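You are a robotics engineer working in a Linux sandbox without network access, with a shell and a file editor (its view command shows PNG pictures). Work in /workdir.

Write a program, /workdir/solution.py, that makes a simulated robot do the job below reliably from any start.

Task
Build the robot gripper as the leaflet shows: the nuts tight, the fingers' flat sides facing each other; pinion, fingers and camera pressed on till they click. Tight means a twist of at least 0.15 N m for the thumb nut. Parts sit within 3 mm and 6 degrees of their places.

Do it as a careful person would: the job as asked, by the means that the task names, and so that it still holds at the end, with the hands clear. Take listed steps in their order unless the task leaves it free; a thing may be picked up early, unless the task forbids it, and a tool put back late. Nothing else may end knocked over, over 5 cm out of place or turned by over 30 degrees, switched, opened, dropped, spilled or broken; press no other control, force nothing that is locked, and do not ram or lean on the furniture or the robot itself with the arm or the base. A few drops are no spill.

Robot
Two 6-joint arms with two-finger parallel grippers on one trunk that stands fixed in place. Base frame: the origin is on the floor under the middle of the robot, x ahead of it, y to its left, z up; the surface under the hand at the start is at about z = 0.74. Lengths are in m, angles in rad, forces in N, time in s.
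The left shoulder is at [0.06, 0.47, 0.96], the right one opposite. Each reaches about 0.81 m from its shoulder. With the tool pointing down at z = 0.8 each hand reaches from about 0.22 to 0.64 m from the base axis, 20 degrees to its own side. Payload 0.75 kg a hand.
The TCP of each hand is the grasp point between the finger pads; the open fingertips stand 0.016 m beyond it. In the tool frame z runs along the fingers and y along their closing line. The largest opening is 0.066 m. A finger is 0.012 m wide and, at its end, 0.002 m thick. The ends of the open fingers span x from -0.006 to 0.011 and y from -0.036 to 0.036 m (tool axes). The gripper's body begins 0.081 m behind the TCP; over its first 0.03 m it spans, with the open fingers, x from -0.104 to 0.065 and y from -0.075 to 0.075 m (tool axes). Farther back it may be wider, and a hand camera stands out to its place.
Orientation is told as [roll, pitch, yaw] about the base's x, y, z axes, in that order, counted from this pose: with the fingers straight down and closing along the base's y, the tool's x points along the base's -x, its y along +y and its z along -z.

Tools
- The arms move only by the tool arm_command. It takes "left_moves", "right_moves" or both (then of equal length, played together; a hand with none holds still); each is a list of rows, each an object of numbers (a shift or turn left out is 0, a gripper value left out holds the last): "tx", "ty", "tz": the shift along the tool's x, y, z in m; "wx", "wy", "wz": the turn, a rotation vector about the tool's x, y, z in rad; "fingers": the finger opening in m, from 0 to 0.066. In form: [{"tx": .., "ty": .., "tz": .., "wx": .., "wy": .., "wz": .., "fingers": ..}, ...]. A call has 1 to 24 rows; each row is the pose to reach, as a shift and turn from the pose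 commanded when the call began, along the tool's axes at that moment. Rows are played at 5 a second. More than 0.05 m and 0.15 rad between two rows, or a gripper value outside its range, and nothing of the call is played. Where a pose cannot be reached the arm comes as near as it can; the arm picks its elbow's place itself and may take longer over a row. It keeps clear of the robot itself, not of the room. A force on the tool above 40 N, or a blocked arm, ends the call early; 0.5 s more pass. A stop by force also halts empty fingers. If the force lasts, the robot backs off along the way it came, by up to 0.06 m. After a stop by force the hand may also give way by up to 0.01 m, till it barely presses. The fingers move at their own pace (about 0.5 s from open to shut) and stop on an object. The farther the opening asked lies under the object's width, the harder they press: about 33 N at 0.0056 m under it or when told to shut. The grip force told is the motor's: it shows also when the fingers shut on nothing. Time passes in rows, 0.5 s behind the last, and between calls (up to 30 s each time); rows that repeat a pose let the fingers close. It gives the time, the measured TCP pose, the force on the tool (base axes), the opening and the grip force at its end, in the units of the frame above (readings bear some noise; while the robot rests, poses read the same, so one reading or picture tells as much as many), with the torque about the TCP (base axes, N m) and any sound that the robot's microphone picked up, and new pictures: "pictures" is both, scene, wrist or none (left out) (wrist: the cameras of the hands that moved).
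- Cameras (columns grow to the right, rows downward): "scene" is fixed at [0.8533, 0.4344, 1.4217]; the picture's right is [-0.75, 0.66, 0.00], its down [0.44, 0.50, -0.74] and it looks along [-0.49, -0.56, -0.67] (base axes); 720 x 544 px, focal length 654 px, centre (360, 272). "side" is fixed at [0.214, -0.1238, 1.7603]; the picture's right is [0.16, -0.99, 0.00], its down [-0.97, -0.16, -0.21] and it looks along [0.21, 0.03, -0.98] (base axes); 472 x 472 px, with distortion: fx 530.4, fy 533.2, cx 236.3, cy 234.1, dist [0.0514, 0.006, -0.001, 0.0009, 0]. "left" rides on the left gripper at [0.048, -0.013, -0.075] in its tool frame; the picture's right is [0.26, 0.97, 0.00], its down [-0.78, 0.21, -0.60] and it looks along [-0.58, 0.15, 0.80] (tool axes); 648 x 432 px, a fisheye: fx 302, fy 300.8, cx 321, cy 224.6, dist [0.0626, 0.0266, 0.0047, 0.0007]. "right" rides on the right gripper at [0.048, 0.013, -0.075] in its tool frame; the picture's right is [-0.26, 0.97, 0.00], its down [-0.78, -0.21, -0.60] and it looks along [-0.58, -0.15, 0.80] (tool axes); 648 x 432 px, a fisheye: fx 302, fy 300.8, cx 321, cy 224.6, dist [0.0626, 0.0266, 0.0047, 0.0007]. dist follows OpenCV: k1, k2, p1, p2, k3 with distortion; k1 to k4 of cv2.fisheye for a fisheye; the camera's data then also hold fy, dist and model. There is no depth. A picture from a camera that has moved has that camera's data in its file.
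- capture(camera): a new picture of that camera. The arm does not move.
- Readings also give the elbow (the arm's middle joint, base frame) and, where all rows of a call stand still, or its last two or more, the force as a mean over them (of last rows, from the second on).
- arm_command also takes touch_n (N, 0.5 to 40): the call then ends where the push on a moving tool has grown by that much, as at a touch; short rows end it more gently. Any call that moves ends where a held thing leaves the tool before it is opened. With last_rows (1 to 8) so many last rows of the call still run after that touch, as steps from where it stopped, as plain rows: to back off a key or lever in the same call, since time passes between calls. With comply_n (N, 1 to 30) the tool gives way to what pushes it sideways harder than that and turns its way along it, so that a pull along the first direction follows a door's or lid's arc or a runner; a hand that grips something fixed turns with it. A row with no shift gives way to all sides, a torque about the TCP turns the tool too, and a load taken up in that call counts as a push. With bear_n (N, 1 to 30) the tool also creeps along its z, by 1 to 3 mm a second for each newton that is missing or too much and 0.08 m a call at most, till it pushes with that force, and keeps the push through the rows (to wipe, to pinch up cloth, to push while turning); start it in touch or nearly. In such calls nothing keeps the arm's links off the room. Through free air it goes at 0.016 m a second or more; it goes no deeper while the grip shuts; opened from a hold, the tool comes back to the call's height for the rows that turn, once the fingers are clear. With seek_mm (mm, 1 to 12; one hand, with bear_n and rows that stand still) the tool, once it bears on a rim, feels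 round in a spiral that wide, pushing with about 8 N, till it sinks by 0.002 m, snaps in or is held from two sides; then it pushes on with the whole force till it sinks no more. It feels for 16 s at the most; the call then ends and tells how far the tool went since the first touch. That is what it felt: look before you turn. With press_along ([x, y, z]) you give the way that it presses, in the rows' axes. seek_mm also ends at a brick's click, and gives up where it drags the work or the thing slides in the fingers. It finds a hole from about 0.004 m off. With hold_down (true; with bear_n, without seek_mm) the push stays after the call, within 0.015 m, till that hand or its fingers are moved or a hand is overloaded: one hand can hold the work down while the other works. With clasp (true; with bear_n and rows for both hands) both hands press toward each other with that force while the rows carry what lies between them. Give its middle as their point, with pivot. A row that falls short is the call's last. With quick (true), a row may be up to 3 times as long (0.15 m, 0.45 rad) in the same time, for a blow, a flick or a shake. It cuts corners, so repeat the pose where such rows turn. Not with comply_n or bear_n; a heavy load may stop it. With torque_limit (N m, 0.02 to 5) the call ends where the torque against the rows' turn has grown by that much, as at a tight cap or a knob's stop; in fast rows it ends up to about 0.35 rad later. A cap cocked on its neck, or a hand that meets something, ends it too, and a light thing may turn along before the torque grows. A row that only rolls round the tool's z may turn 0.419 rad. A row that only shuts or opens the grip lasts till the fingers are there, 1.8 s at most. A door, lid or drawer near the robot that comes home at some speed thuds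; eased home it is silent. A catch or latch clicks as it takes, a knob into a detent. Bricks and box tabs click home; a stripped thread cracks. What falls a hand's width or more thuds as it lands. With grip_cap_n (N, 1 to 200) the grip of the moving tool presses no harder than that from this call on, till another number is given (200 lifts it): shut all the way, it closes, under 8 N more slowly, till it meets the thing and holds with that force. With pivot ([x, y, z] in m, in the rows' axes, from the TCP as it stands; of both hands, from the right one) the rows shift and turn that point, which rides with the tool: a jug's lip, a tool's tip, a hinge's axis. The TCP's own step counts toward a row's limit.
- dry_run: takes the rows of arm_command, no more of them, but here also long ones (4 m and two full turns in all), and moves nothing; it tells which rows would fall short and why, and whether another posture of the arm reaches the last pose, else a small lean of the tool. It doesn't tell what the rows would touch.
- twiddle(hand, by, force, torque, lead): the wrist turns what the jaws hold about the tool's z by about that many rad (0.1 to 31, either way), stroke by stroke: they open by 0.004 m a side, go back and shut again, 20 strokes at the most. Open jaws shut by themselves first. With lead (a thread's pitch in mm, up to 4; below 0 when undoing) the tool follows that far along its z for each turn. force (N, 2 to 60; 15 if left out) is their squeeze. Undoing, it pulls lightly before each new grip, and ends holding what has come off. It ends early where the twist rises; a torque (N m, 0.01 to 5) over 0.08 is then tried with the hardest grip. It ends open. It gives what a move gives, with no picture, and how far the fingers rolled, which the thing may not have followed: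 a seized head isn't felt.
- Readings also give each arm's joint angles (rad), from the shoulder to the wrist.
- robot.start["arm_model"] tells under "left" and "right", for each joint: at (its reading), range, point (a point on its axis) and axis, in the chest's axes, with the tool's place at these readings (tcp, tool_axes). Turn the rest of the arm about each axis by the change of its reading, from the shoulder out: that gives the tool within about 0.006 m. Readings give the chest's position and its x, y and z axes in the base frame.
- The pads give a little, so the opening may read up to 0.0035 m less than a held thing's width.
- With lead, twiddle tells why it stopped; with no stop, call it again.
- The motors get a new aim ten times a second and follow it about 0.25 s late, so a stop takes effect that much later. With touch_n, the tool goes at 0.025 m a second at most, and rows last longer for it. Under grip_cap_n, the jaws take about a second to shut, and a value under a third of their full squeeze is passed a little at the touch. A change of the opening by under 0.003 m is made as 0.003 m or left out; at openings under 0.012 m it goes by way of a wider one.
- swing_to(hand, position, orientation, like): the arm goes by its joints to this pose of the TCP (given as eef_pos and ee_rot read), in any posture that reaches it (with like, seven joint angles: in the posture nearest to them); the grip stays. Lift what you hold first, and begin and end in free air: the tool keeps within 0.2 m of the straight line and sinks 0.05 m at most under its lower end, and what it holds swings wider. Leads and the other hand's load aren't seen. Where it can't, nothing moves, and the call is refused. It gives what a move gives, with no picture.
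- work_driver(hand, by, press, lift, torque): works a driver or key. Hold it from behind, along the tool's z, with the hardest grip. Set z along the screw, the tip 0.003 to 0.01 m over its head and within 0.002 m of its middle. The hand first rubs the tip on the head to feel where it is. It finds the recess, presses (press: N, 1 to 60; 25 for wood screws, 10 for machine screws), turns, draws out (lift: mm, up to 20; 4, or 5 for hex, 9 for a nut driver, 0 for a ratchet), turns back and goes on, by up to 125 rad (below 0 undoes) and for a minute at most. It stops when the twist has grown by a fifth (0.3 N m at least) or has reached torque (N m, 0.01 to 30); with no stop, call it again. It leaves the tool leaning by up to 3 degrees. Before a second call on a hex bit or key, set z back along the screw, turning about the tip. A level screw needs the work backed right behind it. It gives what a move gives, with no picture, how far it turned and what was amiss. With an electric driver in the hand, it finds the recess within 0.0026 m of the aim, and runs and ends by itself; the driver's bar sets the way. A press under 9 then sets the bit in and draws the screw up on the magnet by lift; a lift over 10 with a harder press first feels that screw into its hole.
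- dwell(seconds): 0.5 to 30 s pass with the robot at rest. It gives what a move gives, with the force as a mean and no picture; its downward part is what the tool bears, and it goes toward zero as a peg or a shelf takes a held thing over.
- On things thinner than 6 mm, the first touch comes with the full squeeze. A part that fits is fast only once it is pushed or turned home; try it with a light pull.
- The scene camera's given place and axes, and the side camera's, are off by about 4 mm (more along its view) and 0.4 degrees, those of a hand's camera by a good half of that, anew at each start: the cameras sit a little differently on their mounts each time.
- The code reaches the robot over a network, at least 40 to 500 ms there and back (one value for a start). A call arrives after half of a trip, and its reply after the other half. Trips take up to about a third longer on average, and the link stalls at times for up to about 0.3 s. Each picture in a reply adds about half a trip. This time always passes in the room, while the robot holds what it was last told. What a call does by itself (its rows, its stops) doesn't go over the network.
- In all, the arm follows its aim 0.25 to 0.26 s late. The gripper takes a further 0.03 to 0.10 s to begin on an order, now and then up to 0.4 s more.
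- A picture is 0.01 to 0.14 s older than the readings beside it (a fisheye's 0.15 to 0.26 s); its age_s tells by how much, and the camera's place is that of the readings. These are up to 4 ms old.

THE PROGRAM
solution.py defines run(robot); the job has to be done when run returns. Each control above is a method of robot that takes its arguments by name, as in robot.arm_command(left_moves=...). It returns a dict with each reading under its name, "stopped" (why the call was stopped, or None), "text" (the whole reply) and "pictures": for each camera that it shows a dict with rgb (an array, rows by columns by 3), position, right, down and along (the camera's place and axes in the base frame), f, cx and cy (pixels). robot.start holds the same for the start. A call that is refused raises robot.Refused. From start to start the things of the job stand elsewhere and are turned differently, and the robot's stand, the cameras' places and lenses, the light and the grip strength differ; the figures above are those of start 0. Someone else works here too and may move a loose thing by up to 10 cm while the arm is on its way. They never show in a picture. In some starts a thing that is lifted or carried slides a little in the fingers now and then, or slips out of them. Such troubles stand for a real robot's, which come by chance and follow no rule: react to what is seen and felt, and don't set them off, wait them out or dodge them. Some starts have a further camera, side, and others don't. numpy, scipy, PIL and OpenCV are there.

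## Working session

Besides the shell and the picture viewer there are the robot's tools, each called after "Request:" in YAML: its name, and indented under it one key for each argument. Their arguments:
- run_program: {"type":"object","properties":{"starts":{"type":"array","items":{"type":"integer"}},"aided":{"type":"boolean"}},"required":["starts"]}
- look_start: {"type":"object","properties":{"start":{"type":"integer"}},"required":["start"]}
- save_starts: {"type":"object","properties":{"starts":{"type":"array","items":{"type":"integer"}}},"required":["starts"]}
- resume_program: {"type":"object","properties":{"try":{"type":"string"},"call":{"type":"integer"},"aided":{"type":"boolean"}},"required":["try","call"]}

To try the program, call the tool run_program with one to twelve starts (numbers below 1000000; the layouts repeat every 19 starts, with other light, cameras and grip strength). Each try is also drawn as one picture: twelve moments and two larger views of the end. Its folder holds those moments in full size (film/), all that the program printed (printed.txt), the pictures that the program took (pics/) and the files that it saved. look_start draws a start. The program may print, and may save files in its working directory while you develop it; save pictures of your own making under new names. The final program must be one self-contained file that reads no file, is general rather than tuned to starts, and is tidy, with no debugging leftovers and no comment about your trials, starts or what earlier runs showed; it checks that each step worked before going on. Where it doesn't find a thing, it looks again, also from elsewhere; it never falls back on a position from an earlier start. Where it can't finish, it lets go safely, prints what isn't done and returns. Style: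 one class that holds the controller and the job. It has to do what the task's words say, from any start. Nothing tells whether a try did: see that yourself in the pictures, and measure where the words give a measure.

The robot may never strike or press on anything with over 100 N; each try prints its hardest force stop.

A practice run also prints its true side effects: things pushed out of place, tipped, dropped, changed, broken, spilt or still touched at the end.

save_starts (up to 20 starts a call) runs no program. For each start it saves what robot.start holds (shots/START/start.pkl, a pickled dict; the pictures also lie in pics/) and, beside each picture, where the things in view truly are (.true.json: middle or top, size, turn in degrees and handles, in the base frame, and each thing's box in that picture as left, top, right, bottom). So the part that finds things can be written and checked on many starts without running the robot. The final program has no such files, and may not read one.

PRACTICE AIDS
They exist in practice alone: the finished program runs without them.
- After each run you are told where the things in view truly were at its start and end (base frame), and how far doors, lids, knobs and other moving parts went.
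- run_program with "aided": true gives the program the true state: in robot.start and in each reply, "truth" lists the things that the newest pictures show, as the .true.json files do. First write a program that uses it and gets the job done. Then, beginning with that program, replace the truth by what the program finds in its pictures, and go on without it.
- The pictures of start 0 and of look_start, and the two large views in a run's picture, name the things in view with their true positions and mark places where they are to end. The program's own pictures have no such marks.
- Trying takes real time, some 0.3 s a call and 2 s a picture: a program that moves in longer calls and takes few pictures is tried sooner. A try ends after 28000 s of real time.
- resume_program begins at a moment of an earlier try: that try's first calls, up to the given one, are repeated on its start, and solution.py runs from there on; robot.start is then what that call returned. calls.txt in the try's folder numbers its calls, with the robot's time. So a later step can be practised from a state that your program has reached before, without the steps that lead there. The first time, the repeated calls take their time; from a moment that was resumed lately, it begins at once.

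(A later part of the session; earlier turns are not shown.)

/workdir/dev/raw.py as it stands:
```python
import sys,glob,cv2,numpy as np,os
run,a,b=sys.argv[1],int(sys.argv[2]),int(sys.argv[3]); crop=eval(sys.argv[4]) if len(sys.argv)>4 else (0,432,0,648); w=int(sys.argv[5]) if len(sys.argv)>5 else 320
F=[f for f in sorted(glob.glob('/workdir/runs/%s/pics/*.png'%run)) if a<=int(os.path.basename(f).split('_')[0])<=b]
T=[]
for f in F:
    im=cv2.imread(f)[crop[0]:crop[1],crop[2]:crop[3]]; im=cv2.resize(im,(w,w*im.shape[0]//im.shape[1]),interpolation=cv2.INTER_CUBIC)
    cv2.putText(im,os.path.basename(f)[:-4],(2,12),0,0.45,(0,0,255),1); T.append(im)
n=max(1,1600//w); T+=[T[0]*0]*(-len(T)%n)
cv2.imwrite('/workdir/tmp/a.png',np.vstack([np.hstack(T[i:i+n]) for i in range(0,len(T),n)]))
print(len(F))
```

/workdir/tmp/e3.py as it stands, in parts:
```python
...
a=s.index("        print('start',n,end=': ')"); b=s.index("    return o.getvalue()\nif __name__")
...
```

View /workdir/runs/047_start138/film.png

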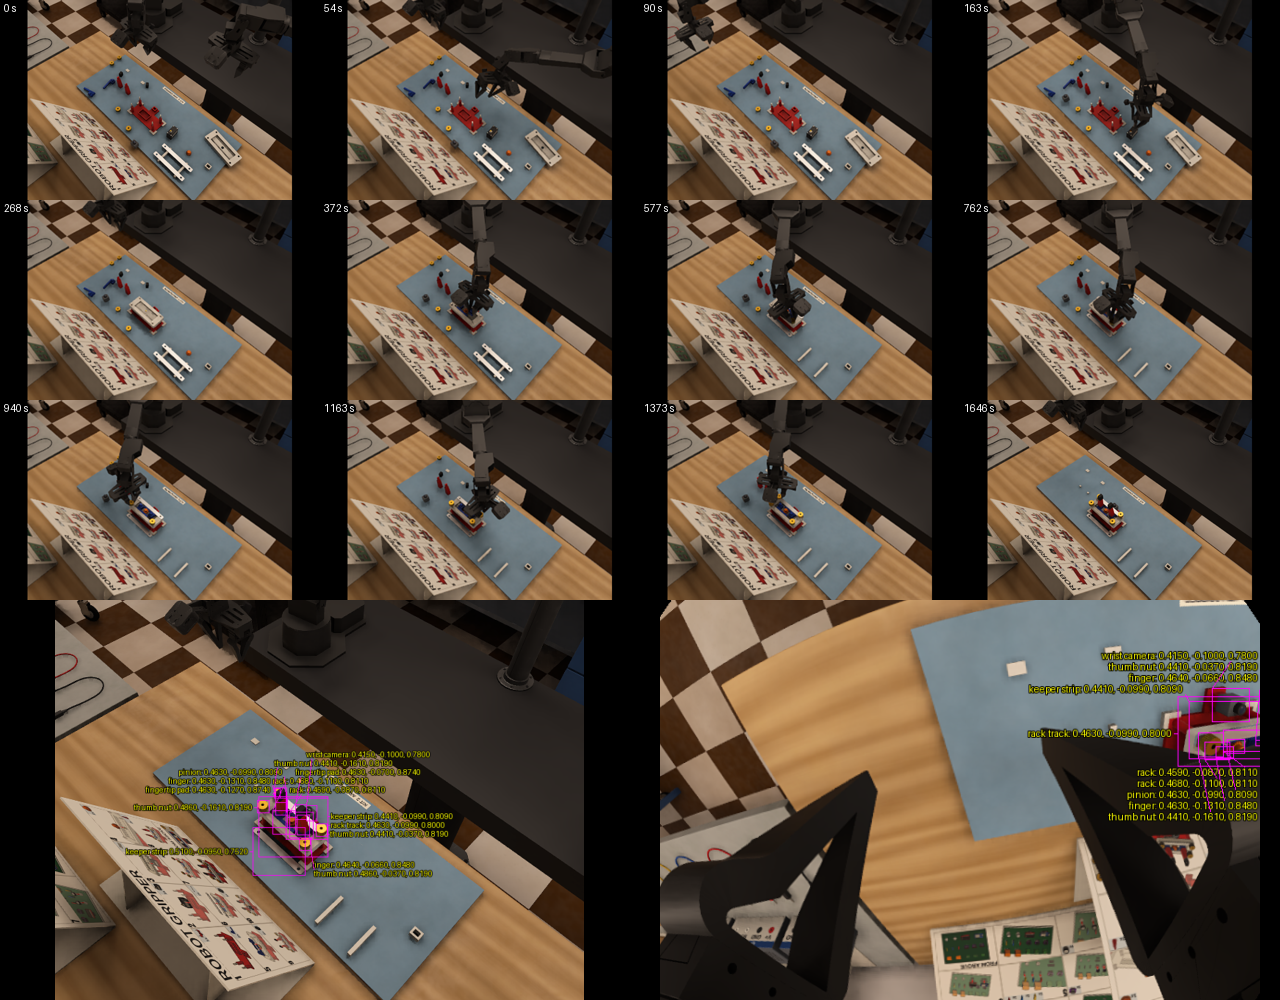

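```bash
cd /workdir && python dev/raw.py 047_start138 193 260 "(0,432,0,648)" 320; sed -n 200,260p runs/047_start138/calls.txt | cut -c1-110
```

```text
31
200 513.5 s arm_command
201 514.5 s arm_command
202 516.3 s arm_command
203 521.0 s arm_command
204 523.9 s arm_command
205 527.1 s arm_command
206 528.5 s arm_command
207 529.5 s arm_command
208 530.6 s arm_command
209 532.0 s arm_command
210 533.4 s arm_command
211 538.8 s arm_command
212 544.3 s arm_command
213 546.2 s arm_command
214 547.1 s arm_command
215 548.9 s arm_command
216 553.1 s arm_command
217 555.6 s arm_command
218 559.0 s arm_command
219 562.1 s arm_command
220 566.2 s arm_command
221 570.1 s arm_command
222 572.9 s arm_command
223 576.6 s arm_command
224 579.9 s arm_command
225 584.5 s arm_command
226 585.7 s arm_command
227 587.0 s arm_command
228 588.4 s arm_command
229 594.8 s arm_command
230 596.3 s arm_command
231 598.1 s arm_command
232 599.1 s arm_command
233 604.5 s arm_command
234 605.4 s arm_command
235 606.4 s arm_command
236 611.2 s arm_command
237 612.1 s arm_command
238 617.9 s arm_command
239 618.9 s arm_command
240 619.8 s arm_command
241 624.6 s arm_command
242 625.5 s arm_command
243 630.9 s arm_command
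244 631.9 s arm_command
245 632.8 s arm_command
246 637.6 s arm_command
247 638.6 s arm_command
248 644.0 s arm_command
249 644.9 s arm_command
250 645.7 s arm_command
251 650.5 s arm_command
252 651.4 s arm_command
253 656.0 s arm_command
254 657.0 s arm_command
255 657.9 s arm_command
256 662.7 s arm_command
257 663.7 s arm_command
258 669.0 s arm_command
259 670.0 s arm_command
260 671.2 s arm_command
```

View /workdir/tmp/a.png

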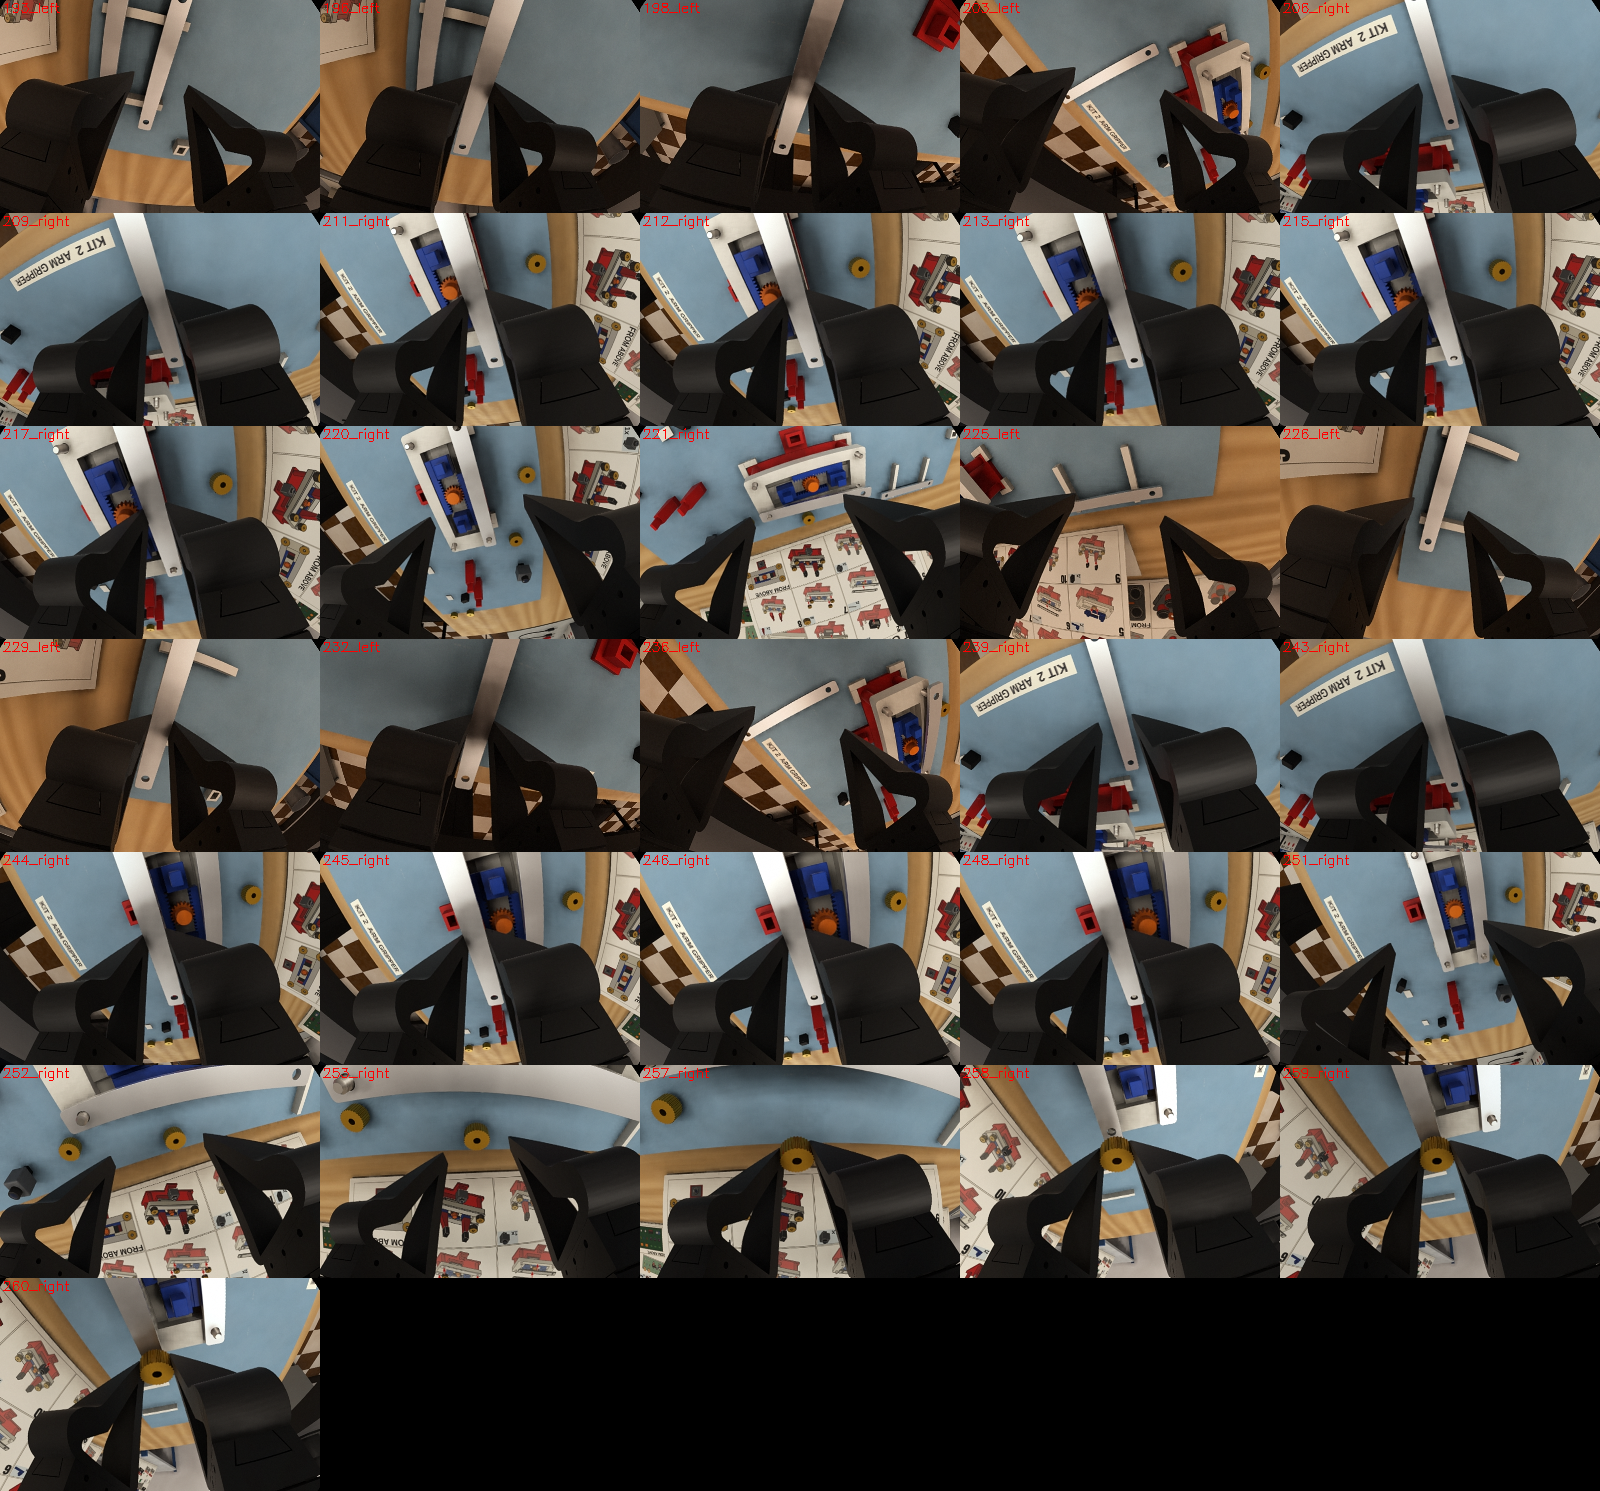

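```bash
cd /workdir && python - <<'EOF'
import cv2,numpy as np
R='runs/047_start138/pics/'
T=[cv2.imread(R+n+'.png') for n in ('213_right','217_right','220_right','221_right','236_left','251_right')]
cv2.imwrite('tmp/a.png',np.vstack([np.hstack(T[i:i+2]) for i in (0,2,4)]))
EOF
```

```text
(no output)
```

View /workdir/tmp/a.png

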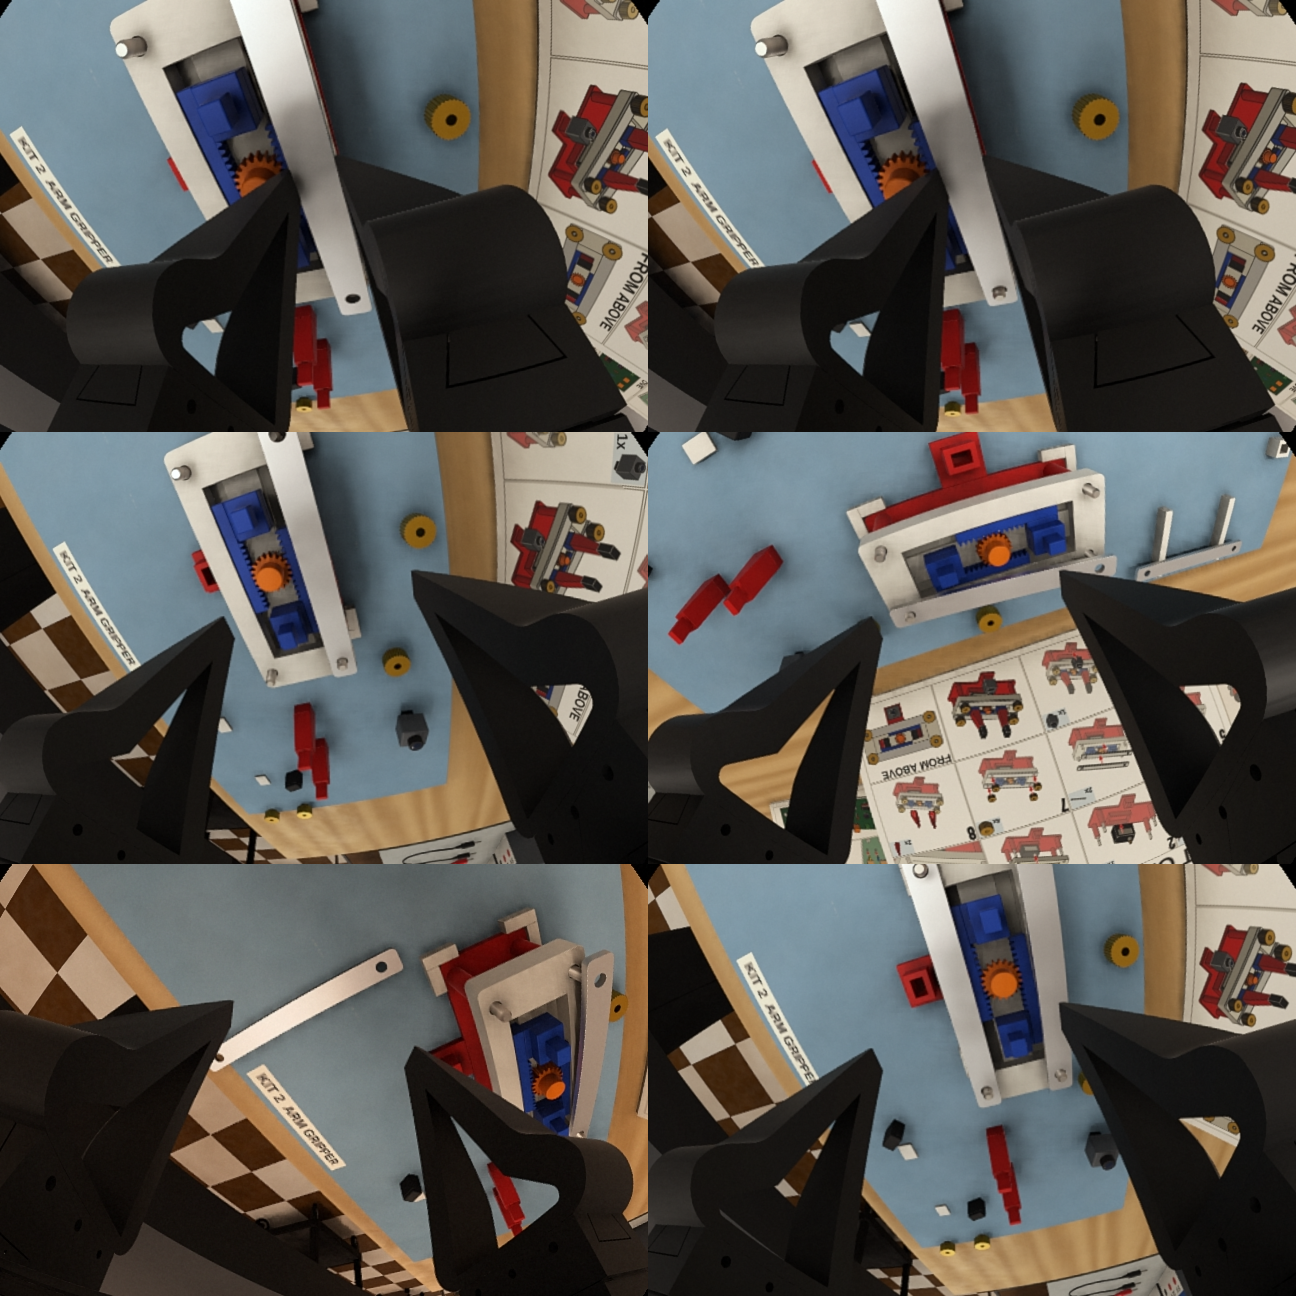

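```bash
cd /workdir && cat src/h_hand.py; cat dev/t_pads.py
```

```text
from g_plan import *


class Handler(Planner):

    # ------------------------------------------------------------ taking and putting down

    def come_down(self, arm, tool):
        """Move in along the fingers to a pose, and anew with a correction if the hand ends too far off."""
        correction = np.zeros(3)
        for attempt in range(3):
            goal = tool @ shift(correction)
            if attempt:
                self.glide(arm, goal @ shift((0, 0, -0.025)), rest=1)
            near = goal @ shift((0, 0, -0.007))
            self.follow(arm, self.straight(arm, arm.tool, near, 0.012) + self.straight(arm, near, goal, 0.0025))
            error = move(inverse(tool) @ arm.tool, PADS) - PADS
            self.note('down', arm, tool)
            if not 2 * MM < np.linalg.norm(error) < 10 * MM or error[2] < -6 * MM:
                break
            correction = np.minimum(correction - 0.5 * error, (np.inf, np.inf, MM))
            correction += tool[2, :3] * max(0, -MM - tool[2, :3] @ correction)
        return np.linalg.norm(error) < 4 * MM

    def grasp(self, part, plan):
        """Check the part from just above, close on it, lift it and see how it sits in the fingers."""
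        arm, kind, things = self.use(plan.arm), part.kind, self.obstacles(part)
        grip, halfway = (inverse(part.pose) @ slanted(part.pose @ plan.grip, plan.slant * share) for share in (1, 0.5))
        width = plan.width + SLANT_WIDTH * np.linalg.norm(plan.slant)
        gap = next((gap for gap in (0.012, 0.008, 0.0039) if self.fits(kind, part.pose, grip, width, things, gap)), 0.002)
        view = self.look_from(arm, part.pose @ grip @ shift((0, 0, -0.035)), fingers=min(WIDEST, width + 2 * gap))
        seen = self.refit(view, kind, part.pose, (0.003, 0.003, 0.001, 0.03, 0.03, 0.001 if kind.round else 0.08), things)
        self.note('hover', view, seen, part)
        part.shunned.append((arm, plan.index))
        if seen.score < 0.45:
            raise Trouble(f'the {kind.name} is not where it was seen')
        part.pose = seen.pose
        if kind.name == 'pad' and self.find_open_end(part, [view]):
            part.shunned, part.failures = [], part.failures - 1
            raise Trouble('the pad lies the other way round')
        if not self.come_down(arm, part.pose @ grip):
            raise Trouble(f'the hand met something beside the {kind.name}')
        self.work_fingers(arm, 0)
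        self.note('shut', arm, part.pose @ grip, plan)
        if not plan.width - 0.0055 < arm.opening < width + 0.001:
            raise Trouble(f'the fingers did not close on the {kind.name} as they should')
        lay = inverse(arm.tool) @ part.pose
        point, spin = move(lay @ plan.grip, PADS), turn_vector(turn_onto((lay @ plan.grip)[:3, 1], Y))
        holds = [nudged(lay, np.r_[0, -point[1], 0, spin * share], point) for share in (1, 0.5, 0)]
        arm.load = Rec(kind=kind, part=part, hold=holds[0], grip=halfway, width=plan.width, support=0.65, job=None)
        self.parts = [other for other in self.parts if other is not part]
        self.glide(arm, self.raised(arm, arm.tool, 0.035), rest=1, pictures='wrist')
        self.check_hold(arm, self.hand_view(arm), holds[1:] if np.linalg.norm(spin) > 0.1 else [])

    def check_hold(self, arm, view, guesses=()):
        """Measure how the part sits in the fingers; it may have slid or turned between them, and a nut may be upside down."""
        load, kind, shape = arm.load, arm.load.kind, arm.load.kind.shape
        others = [(other, inverse(view.tool) @ M) for other, M in self.obstacles()]
        bodies, sights, spread = [(shape, np.eye(4))], [(view, arm.mount)], (0.002, 0.0003, 0.001, 0.01, 0.03, 0.01)
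        fits = [fit(bodies, guess, sights, spread, (4, 3, 2, 1.5, 1, 1), None, others) for guess in [load.hold, *guesses]]
        if max(item.support for item in fits) < 0.8 * load.support:
            for x, z, a in itertools.product((0, -0.003, 0.003), (0, -0.004, 0.004), (0, -0.12, 0.12, -0.3, 0.3)):
                guess = nudged(load.hold, np.array([x, 0, z, 0, a, 0]), PADS)
                fits.append(fit(bodies, guess, sights, np.multiply(spread, 2), (7, 5, 3, 2, 1.5, 1, 1), None, others))
        found = max(fits, key=lambda item: item.support + 0.03 * (item is fits[0]) + self.hold_merit(arm, view, item.pose))
        if kind.name == 'nut':
            for z in np.arange(-6, 7, 2) * MM + shape.high[2]:
                other = fit(bodies, found.pose @ pose(rot_x(np.pi), UP * z), sights, spread, (4, 3, 2, 1.5, 1, 1), None, others)
                if other.support > max(0.6, found.support + 0.12):
                    found = other
                    break
        self.note('hold', view, arm, found)
        load.hold, load.support = self.at_likely_distance(arm, found.pose), found.support
        if found.support < 0.25 or angle_of(load.hold @ load.grip) > 0.6:
            raise Trouble(f'the {kind.name} sits badly in the fingers')

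    def hold_merit(self, arm, view, hold):
        """How well a hold fills the blot of the part's colour, less a cost for being far from the last hold."""
        kind, change = arm.load.kind, inverse(arm.load.hold) @ hold
        fill, slid = contrast(view, arm.mount, kind.shape, hold, kind.colour), move(change, kind.shape.middle) - kind.shape.middle
        return 0.4 * (fill.inside - fill.outside) - 0.3 * angle_of(change) - 0.008 * np.linalg.norm(slid) / MM

    def at_likely_distance(self, arm, hold):
        """A hold as it is seen, moved along the line of sight, where the picture tells a small part's distance poorly.

        A change of that distance alone is not believed, and a pad that is being fitted slides only along its length."""
        load, shape, is_pad = arm.load, arm.load.kind.shape, arm.load.kind.name == 'pad'
        middle, length = move(hold, shape.middle), load.hold[:3, 2]
        slid, sight = middle - move(load.hold, shape.middle), unit(middle - arm.mount[:3, 3])
        unsure = 1.2 * MM if is_pad else 0.5 * MM * bool(load.job and shape.radius < 0.02)
        if np.linalg.norm(np.cross(slid, sight)) < unsure:
            return shift(-sight * (slid @ sight)) @ hold
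        if is_pad and load.job:
            across = length - sight * (length @ sight)
            along = np.clip(slid @ across / (across @ across + 0.05), -0.008, 0.008)
            return shift(sight * ((along * length - slid) @ sight)) @ hold
        return hold

    def put_down(self, arm, place):
        """Set the held part on the mat and leave it."""
        load = arm.load
        self.travel(arm, shift((0, 0, 0.015)) @ place @ inverse(load.hold), rest=1, pictures='wrist')
        if load.support > 0.25:
            self.check_hold(arm, self.hand_view(arm))
        self.glide(arm, shift((0, 0, -MM)) @ place @ inverse(load.hold), 0.003)
        self.let_go(arm, 0.004)

    def stow(self, arm):
        """Put the held part on a free spot of the mat, as nearly as it is held as it can rest."""
        load, kind, things, options = arm.load, arm.load.kind, self.obstacles(), []
        R = (arm.tool @ load.hold)[:3, :3]
        up = R @ kind.ups[np.argmax(kind.ups @ R[2])]
        for spot, a, rise in itertools.product(self.free_spots(load.part), np.arange(24) * np.pi / 12, (0, 0.004, 0.012)):
            place = laid(kind.shape, rot_z(a) @ turn_onto(up, UP) @ R, spot[:2], self.base[2, 3] + rise)
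            tool = place @ inverse(load.hold)
            options.append((min(strain(arm, backward(arm.shoulder, tool)), 99) + 300 * rise, place, tool))
        options.sort(key=lambda option: option[0])
        load.support = 0
        self.put_down(arm, next((place for _, place, tool in options if self.clearance(
            arm, tool, min(WIDEST, arm.opening + 0.01), things, False) > 0), options[0][1]))

    def let_go(self, arm, gap):
        load, opening = arm.load, max(arm.opening, arm.load.width)
        load.part.pose, arm.load = arm.tool @ load.hold, None
        self.parts.append(load.part)
        self.work_fingers(arm, min(WIDEST, opening + 2 * gap))
        self.glide(arm, arm.tool @ shift((0, 0, -0.03)))

    def pick_part(self, step):
        """A loose part for a step, just seen from near by."""
        kind = self.kit[step.name]
        for surveys in range(4):
            loose = [part for part in self.parts if part.kind is kind and not part.step]
            if loose and (surveys or not self.lacking(kind) and any(part.failures < 3 for part in loose)):
                part = min(loose, key=lambda part: part.failures + np.linalg.norm((part.pose - self.base @ step.place)[:3, 3]))
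                if self.inspect(part):
                    return part
                self.decoys.append((kind, move(part.pose, kind.shape.middle)))
            self.survey()
        raise Trouble(f'no {kind.name} was found')

    def carry(self, part, plan):
        """Take a part up and, unless the plan is to fit it, put it down on its new spot."""
        self.note('move', part, plan)
        self.grasp(part, plan)
        if plan.slant.any():
            self.stow(plan.arm)
            part.shunned = []
        elif not plan.final:
            self.put_down(plan.arm, plan.place)
            part.pose, part.shunned = plan.rest, []

    def fetch(self, step):
        """Bring a part into a hand that can fit it; gives that arm and the part's goal in the base's axes."""
        part = self.pick_part(step)
        part.failures += 1
        for _ in range(6):
            plan = self.plan(part, step)
            if plan is None and not self.clear_round(part):
                part.failures += 2
                raise Trouble(f'no grip takes the {step.name} to its place')
            if plan:
                self.carry(part, plan)
                if plan.final:
                    return plan.arm, inverse(self.base) @ shift(-UP * part.kind.drop) @ plan.place
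            if not self.inspect(part):
                break
        raise Trouble(f'the {step.name} could not be brought to hand')

    def last_step_for(self, part):
        return [step for step in self.steps if step.name == part.kind.name][-1]

    def put_aside(self, part):
        """Move a loose part to a free spot of the mat; tells whether a hand could get at it."""
        part.failures += 1
        if not self.inspect(part):
            self.survey()
            raise Trouble(f'the {part.kind.name} is not where it was seen')
        plan = self.plan(part, self.last_step_for(part), False)
        if plan:
            self.carry(part, plan)
            part.handy, part.failures = True, 0
        return bool(plan)

    def clear_round(self, part):
        """Move the nearest loose neighbour of a part away; tells whether there was one."""
        gaps = [(distance_between(part.kind.shape, part.pose, other.kind.shape, other.pose, 0.05), k)
                for k, other in enumerate(self.parts) if other is not part and not other.step]
        return any(self.put_aside(other) for other in [self.parts[k] for gap, k in sorted(gaps) if gap < 0.05])

    def bring_forward(self):
        """Move loose parts from behind the base to the front while the hands can still get at them."""
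        for part in [part for part in self.parts if not part.step and not part.handy and part.failures < 6]:
            part.handy = not self.gets_hemmed_in(part, self.last_step_for(part)) or self.put_aside(part)
"""offline replay of every recorded pad fitting"""
import sys; sys.path.insert(0,'/workdir/dev')
from exp import *
import glob,json,os,re
TIP=make_shape([block(-5.45,5.45,-6.9,-2.1,54,64.8)])
class R(Dev):
    def note(s,*a): pass
    def feed(s,run,arm,n,opening):
        f='%s/pics/%03d_%s'%(run,n,arm.name); d=json.load(open(f+'.json')); d['rgb']=cv2.imread(f+'.png')[...,::-1].copy()
        read=place_of(d)@inverse(arm.told); r=dict(s.reply)
        r[arm.name+'_eef_pos']=read[:3,3]; r[arm.name+'_ee_rot']=Rotation.from_matrix(read[:3,:3]@DOWN.T).as_euler('xyz'); r[arm.name+'_opening']=opening
        r['pictures']={arm.name:d}; s.take_readings(r); s.robot.n=n
    def numbers(s,run,arm):
        F=sorted(glob.glob('%s/pics/*_%s.json'%(run,arm.name)),key=lambda f:int(os.path.basename(f).split('_')[0]))
        T=[inverse(arm.read)@place_of(json.load(open(f))) for f in F]
        i=int(np.argmin([np.linalg.norm(t[:3,3]-(0.048,-0.013*arm.side,-0.075))+0.1*angle_of(inverse(t)@arm.mount) for t in T]))
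        arm.told=T[i]; return [int(os.path.basename(f).split('_')[0]) for f in F[i+1:]]
def jobs(pat):
    for run in sorted(glob.glob('/workdir/runs/'+pat)):
        if not os.path.exists(run+'/log.txt'): continue
        L=open(run+'/log.txt').read().split('\n')
        for k in (13,14):
            i=[j for j,l in enumerate(L) if 'ck held%d '%k in l]
            if not i or not os.path.exists(run+'/ck_held%d.pkl'%k): continue
            ev=[]
            for l in L[i[-1]+1:]:
                if 'PLACED' in l or 'TROUBLE' in l or not l: break
                n=int(l[1:].split()[0])
                if '  hold sup' in l: ev.append([n,'see',l])
                if 'TRY pad' in l: ev[-1][1:]='try',l
                if 'HOME' in l: ev[-1][1:]='home',l
            yield run,k,ev
def tip_red(c,arm,job):
    v=c.hand_view(arm); finger=c.on_slider(job.step.slider)[1]
    return contrast(v,inverse(job.base)@v.camera,TIP,finger.place,'red')
if __name__=='__main__':
    for run,k,ev in jobs(sys.argv[1]):
        c=restore(Rec(start={},Refused=Exception),run+'/ck_held%d.pkl'%k,R); c.n0=c.robot.n
        arm=[a for a in c.arms if a.load][0]; job=arm.load.job; op=arm.opening; out=[]; N=c.numbers(run,arm)
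        for j,(n,what,l) in enumerate(ev):
            c.feed(run,arm,N[j],op); off=c.observe(arm,job); t=tip_red(c,arm,job)
            if what=='try' and j>=2 and off[2]>job.step.depth+0.002: c.learn_from_rim(arm,job,off[2])
            out.append('%s%.0f:%.1f'%(what[0],off[2]*1e3,t.inside))
            if what=='home':
                out.append('<%s %s seen %.1f | was %s>'%(r1(off[:3]),r1(off[3:5],57.3),t.seen,re.search(r'HOME (\[.*?\])',l).group(1)))
                if off[2]>job.step.depth/2: c.learn_from_rim(arm,job,off[2])
        print(run[-12:].replace('_start',':').strip('/s'),k,re.sub(r' +',' ',' '.join(out[-9:])),flush=True)
```

```bash
cd /workdir && cat dev/exp.py | head -150; grep -h -A3 "TRY keeper" runs/046_start108/log.txt | head -40
```

```text
import sys; sys.path.insert(0,'/workdir/dev')
from dbg import *
import dbg,traceback,resource
cv2.setNumThreads(1)
Top=[v for v in vars(dbg._top).values() if isinstance(v,type) and issubclass(v,Core)]; Top=max(Top,key=lambda c:len(c.__mro__))
class Proxy:
    def __init__(s,r,n=0): s.r,s.n,s.start,s.Refused=r,n,r.start,r.Refused
    def __getattr__(s,k):
        f=getattr(s.r,k)
        def g(*a,**kw):
            s.n+=1
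            try: r=f(*a,**kw)
            except s.Refused as e: open('calls.log','a').write('%d %s REFUSED %s\n'%(s.n,k,e)); raise
            if 'text' in r:
                t=[l for l in r['text'].split('\n') if l and not l.startswith(('left_','right_','chest','time_s','right joints allow','left joints allow'))]
                open('calls.log','a').write('%d %.1f %s %s\n'%(s.n,r.get('time_s',0),k,t or ''))
            return r
        return g
def r1(x,k=1e3): return (np.asarray(x)*k).round(1)
class Dev(Top):
    pic=0; hp=0
    def hand_view(s,arm,picture=None):
        v=Top.hand_view(s,arm,picture); v.rgb=np.asarray(s.reply['pictures'][arm.name]['rgb']); return v
    def shot(s,tag,view,groups,camera=None,**k):
        s.pic+=1
        try: cv2.imwrite('%03d_%s.jpg'%(s.pic,tag),overlay(view,groups,camera,**k)[...,::-1],[1,88])
        except Exception as e: s.say('no shot',e)
        return '#%d'%s.pic
    def say(s,*a):
        t=' '.join(str(x) for x in ('[%d %.0f]'%(s.robot.n,s.reply['time_s']),*a)); open('log.txt','a').write(t+'\n')
    def heard(s):
        return sorted(set(l[:70] for l in s.reply['text'].split('\n') if l and not l.startswith(('left_','right_','chest','time','stops so far','right joints allow','left joints allow','Pictures','pictures')))) or ''
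    def rel(s,p): return (move(inverse(s.base)@p.pose,p.kind.shape.middle)*1e3).round()
    def asm(s,b): return [(sh,b@N) for sh,N in s.assembly()]
    def lg(s,arm): return ((s.lag(arm)-leads(arm,arm.q)[0])*1e3).round().astype(int)
    def note(s,tag,*a):
        if tag=='inspect': v,p,r=a; s.say(tag,p.kind.name,'%.2f rival %.2f tilt %.0f'%(p.score,r,np.degrees(np.arccos(np.clip(p.pose[2,2],-1,1)))),s.rel(p),s.shot(tag,v,[[(p.kind.shape,p.pose)]]))
        elif tag=='anchor': s.say(tag,a[0].name,a[0].anchored,s.lg(a[0]))
        elif tag=='base': s.say(tag,'%.2f %d'%(a[1].support,a[1].count))
        elif tag=='geometry': s.geo='rms %.2f'%np.sqrt(np.mean(a[1]**2))
        elif tag=='survey': s.say(tag,len(a[0]))
        elif tag=='ready': s.say(tag,s.geo,pr(s.base).round(1),len(s.parts),[(p.kind.name,round(p.score,2)) for p in s.parts if p.score<0.75]); s.save('ready')
        elif tag=='open end': s.say(tag,'%.2f'%a[1],a[2])
        elif tag=='move': p,P=a; s.say('MOVE',p.kind.name,P.arm.name,'final' if P.final else 'down',[round(np.degrees(np.arccos(min(1,-(M@P.grip)[2,2])))) for M in (p.pose,P.place)],'elbow',[round(backward(P.arm.shoulder,M@P.grip)[2],2) for M in (p.pose,P.place)],'w %.0f'%(P.width*1e3),r1(move(P.grip,PADS)))
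        elif tag=='hover': v,f,p=a; s.say(tag,'%.2f'%f.score,pr(inverse(p.pose)@f.pose).round(1),s.shot(tag,v,[[(f.kind.shape,f.pose)]]))
        elif tag=='down': s.say(tag,pr(inverse(a[1])@a[0].tool).round(1))
        elif tag=='shut': s.say(tag,a[0].name,pr(inverse(a[1])@a[0].tool).round(1),'open %.1f of %.1f'%(a[0].opening*1e3,a[2].width*1e3),s.reply[a[0].name+'_grip_force'])
        elif tag=='hold': v,arm,f=a; c=contrast(v,arm.mount,arm.load.kind.shape,f.pose,arm.load.kind.colour); s.say(' ',tag,'sup %.2f n %d in %.2f'%(f.support,f.count,c.inside),pr(inverse(arm.load.hold)@f.pose).round(1),s.shot(tag,v,[[(arm.load.kind.shape,f.pose)]],arm.mount))
        elif tag=='assembly':
            v,f,g=a; L=v.arm.load; s.last_asm=f.support
            s.say(' ',tag,'sup %.2f n %d'%(f.support,f.count),pr(inverse(s.base)@f.pose).round(1),s.shot(tag,v,[s.asm(f.pose)]+([[(L.kind.shape,v.tool@L.hold)]] if L else [])))
        elif tag=='slider': v,b,k,f,B,y,cn,sm=a; s.say(' ',tag,k,'y %.0f fill %.0f/%d sup %.2f n %d'%(y*1e3,sm,cn,f.support,f.count),r1(move(f.pose,PEG*(1,k,1))-PEG*(1,k,1)),r1(turn_vector(f.pose[:3,:3]),57.3),s.shot(tag,v,[[(sh,b@f.pose@N) for sh,N in B]]))
        elif tag=='try': job,e,arm,aside=a; s.say('TRY',job.step.name,job.landings,r1(e[:2]),'aim',r1(aside),'z %.1f'%((e[2]-job.step.depth)*1e3),r1(e[3:],57.3),'enc %.1f'%(arm.tool[2,3]*1e3),'Fz',arm.force[2],'bias',r1(job.bias[:3]),s.heard())
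        elif tag=='sink': s.say('SINK','left %.1f'%(a[2]*1e3),'F',a[1].force,s.lg(a[1]),s.heard())
        elif tag=='press': s.say('PRESS',a[2],'dz %.1f'%(a[3]*1e3),'F',a[1].force,s.heard())
        elif tag=='home': job,e,arm=a; s.say('HOME',r1(e[:3]),r1(e[3:],57.3),'F',arm.force,'snap' in s.sounds)
        elif tag=='nudge': s.say('NUDGE',a[0].name,r1(a[1]),'ahead',r1(a[2]),'open',r1(a[0].opening),s.heard())
        elif tag=='started': s.say('STARTED',r1(a[1][:3]),a[2],s.heard())
        elif tag=='turned': s.say(' ',tag,(a[1] or '')[:60],'twist %.2f'%a[2],s.lg(a[0]),a[0].force,s.reply[a[0].name+'_wrist_torque'])
        elif tag=='creep': s.say(' ',tag,a[1],'twist %.2f'%a[2],'q5 %.3f'%a[0].q[5],s.lg(a[0]),s.reply[a[0].name+'_wrist_torque'],'%.1f'%(a[0].opening*1e3),s.heard())
        elif tag=='stroke': st,arm,d,n,tight=a; s.say('STROKE',arm.name,'tilt %.0f'%np.degrees(np.arccos(min(1,-arm.tool[2,2]))),d,'of',n-1,'turns %.2f'%(st.turned/6.283),tight,'%.1f'%(arm.opening*1e3))
        elif tag=='placed':
            v,p,f,b,fill=a; s.say('PLACED',p.kind.name,'sup %.2f n %d fill %.2f'%(f.support,f.count,fill),r1(move(f.pose,p.kind.shape.middle)-move(p.place,p.kind.shape.middle)),r1(turn_vector(f.pose[:3,:3]@p.goal[:3,:3].T),57.3),s.shot(tag,v,[[(p.kind.shape,b@f.pose)]]))
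        elif tag=='fetched': s.save('held%d'%s.no(a[0]))
        elif tag=='trouble':
            s.say('TROUBLE',a[0] if isinstance(a[0],Trouble) else 'EXC '+traceback.format_exc()); s.troubles=getattr(s,'troubles',0)+1
            if s.troubles>s.most_troubles: raise SystemExit
        elif tag=='done': s.say('DONE',s.no(a[0]),a[0].name,'cpu %.0f'%time.process_time(),'mem',resource.getrusage(0).ru_maxrss//1024); s.save('done%d'%s.no(a[0])); s.after(s.no(a[0]))
        elif tag=='log': s.say(*a)
    most_troubles=8; last=99
    def after(s,i):
        if i>=s.last: raise SystemExit
    def no(s,st): return [x is st for x in s.steps].index(True)
    def save(s,name):
        r,rep=s.robot,s.reply; s.robot=None; s.reply={k:v for k,v in rep.items() if k!='pictures'}
        G={k:v.grips for k,v in s.kit.items()}
        for k in s.kit.values(): k.grips=None
        pickle.dump((r.n,s.__dict__),open('ck_%s.pkl'%name,'wb')); s.robot,s.reply=r,rep; s.say('ck',name,r.n)
        for k,v in s.kit.items(): v.grips=G[k]
def restore(robot,path,cls=Dev):
    n,d=pickle.load(open(path,'rb')); c=cls.__new__(cls); c.__dict__.update(d); c.robot=Proxy(robot,n)
    for k,v in make_kit().items(): c.kit[k].__dict__.update(v.__dict__)
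    for a,b in zip(c.steps,steps_of_leaflet()): a.depth=b.depth; a.number=b.number; a.__dict__.setdefault('doubts',0); a.__dict__.setdefault('turned',0); a.__dict__.setdefault('firm_at',None)
    c.base_shape,c.base_red=base_shape(); c.fixtures=fixture_shapes(); c.trouble=None
    c.troubles=0
    for p in c.parts: p.__dict__.setdefault('handy',False); p.__dict__.setdefault('sure',0)
    if 'time_s' in robot.start: c.take_readings(robot.start)
    return c
def load_ck(path):
    n,d=pickle.load(open(path,'rb')); c=Dev.__new__(Dev); c.__dict__.update(d); return c
def guarded(c,f):
    try: f()
    except SystemExit: pass
    except Exception: c.say('CRASH',traceback.format_exc()); print('CRASH',traceback.format_exc()[-300:])
    print('done',sum(s.done for s in c.steps),'troubles',getattr(c,'troubles',0),'calls',c.robot.n,'time %.0f'%c.reply['time_s'])

def go_on(c):
    def f():
        for arm in c.arms:
            if arm.load and arm.load.job:
                try: c.finish_part(arm,arm.load.job)
                except Trouble as e: c.note('trouble',e); c.persist(c.recover)
        c.finish(c.build())
    guarded(c,f)
[198 550] TRY keeper 1 [-0.3 -1.3] aim [0. 0.] z 7.0 [-0.2  0.3 -0.3] enc 841.5 Fz 2.0 bias [0.2 1.  1.4] 
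[199 553]   hold sup 0.82 n 209 in 0.91 [ 0.1  0.2  0.5 -0.1  0.1 -0. ] #108
[199 553]   assembly sup 0.67 n 390 [ 0.3  0.5 -0.9 -0.1 -0.   0.5] #109
[199 553] TRY keeper 2 [0.5 2.2] aim [0. 0.] z -0.9 [ 0.1 -0.1 -0.3] enc 832.6 Fz 7.9 bias [ 0.  -0.   1.4] 
[200 556]   hold sup 0.90 n 185 in 0.69 [ 0.  -0.1  0.2 -0.   0.2  0. ] #110
[200 556]   assembly sup 0.70 n 446 [-0.2  0.1 -0.5 -0.4  0.3  0.6] #111
[200 556] TRY keeper 3 [-0.7 -0.7] aim [0. 0.] z -5.3 [ 0.4 -0.  -0.2] enc 828.3 Fz 2.3 bias [0.3 0.2 1.4] 
[201 558] SINK left 2.1 F [0.6 0.7 3.4] [ 1 13  9  3 -3 -2] 
[202 559]   hold sup 0.91 n 150 in 0.86 [ 0.  -0.1 -0.   0.  -0.  -0. ] #112
[202 559]   assembly sup 0.67 n 470 [-0.3  0.2 -0.3 -0.5  0.5  0.5] #113
--
[225 623] TRY keeper 1 [ 0.2 -0.6] aim [0. 0.] z 7.6 [ 0.6 -0.1  0.2] enc 841.8 Fz 2.8 bias [0.  0.1 0.4] 
[226 626]   hold sup 0.75 n 187 in 0.91 [-0.1 -0.3  0.2 -0.2 -0.1 -0. ] #129
[226 626]   assembly sup 0.65 n 710 [ 0.2  0.5 -0.4  0.3 -0.4  0.3] #130
[226 626] TRY keeper 2 [-0.  -0.1] aim [0. 0.] z -5.0 [-0.1  0.3 -0.4] enc 829.3 Fz 2.3 bias [ 0.  -0.1  0.4] 
[227 628] SINK left 3.3 F [1.4 0.3 3.5] [ 2 16  8  2 -4  2] 
[228 629]   hold sup 0.82 n 183 in 0.91 [ 0.  -0.3  0.   0.2 -0.2  0.1] #131
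[228 629]   assembly sup 0.63 n 693 [ 0.   0.9 -0.4  0.4 -0.3  0.4] #132
```

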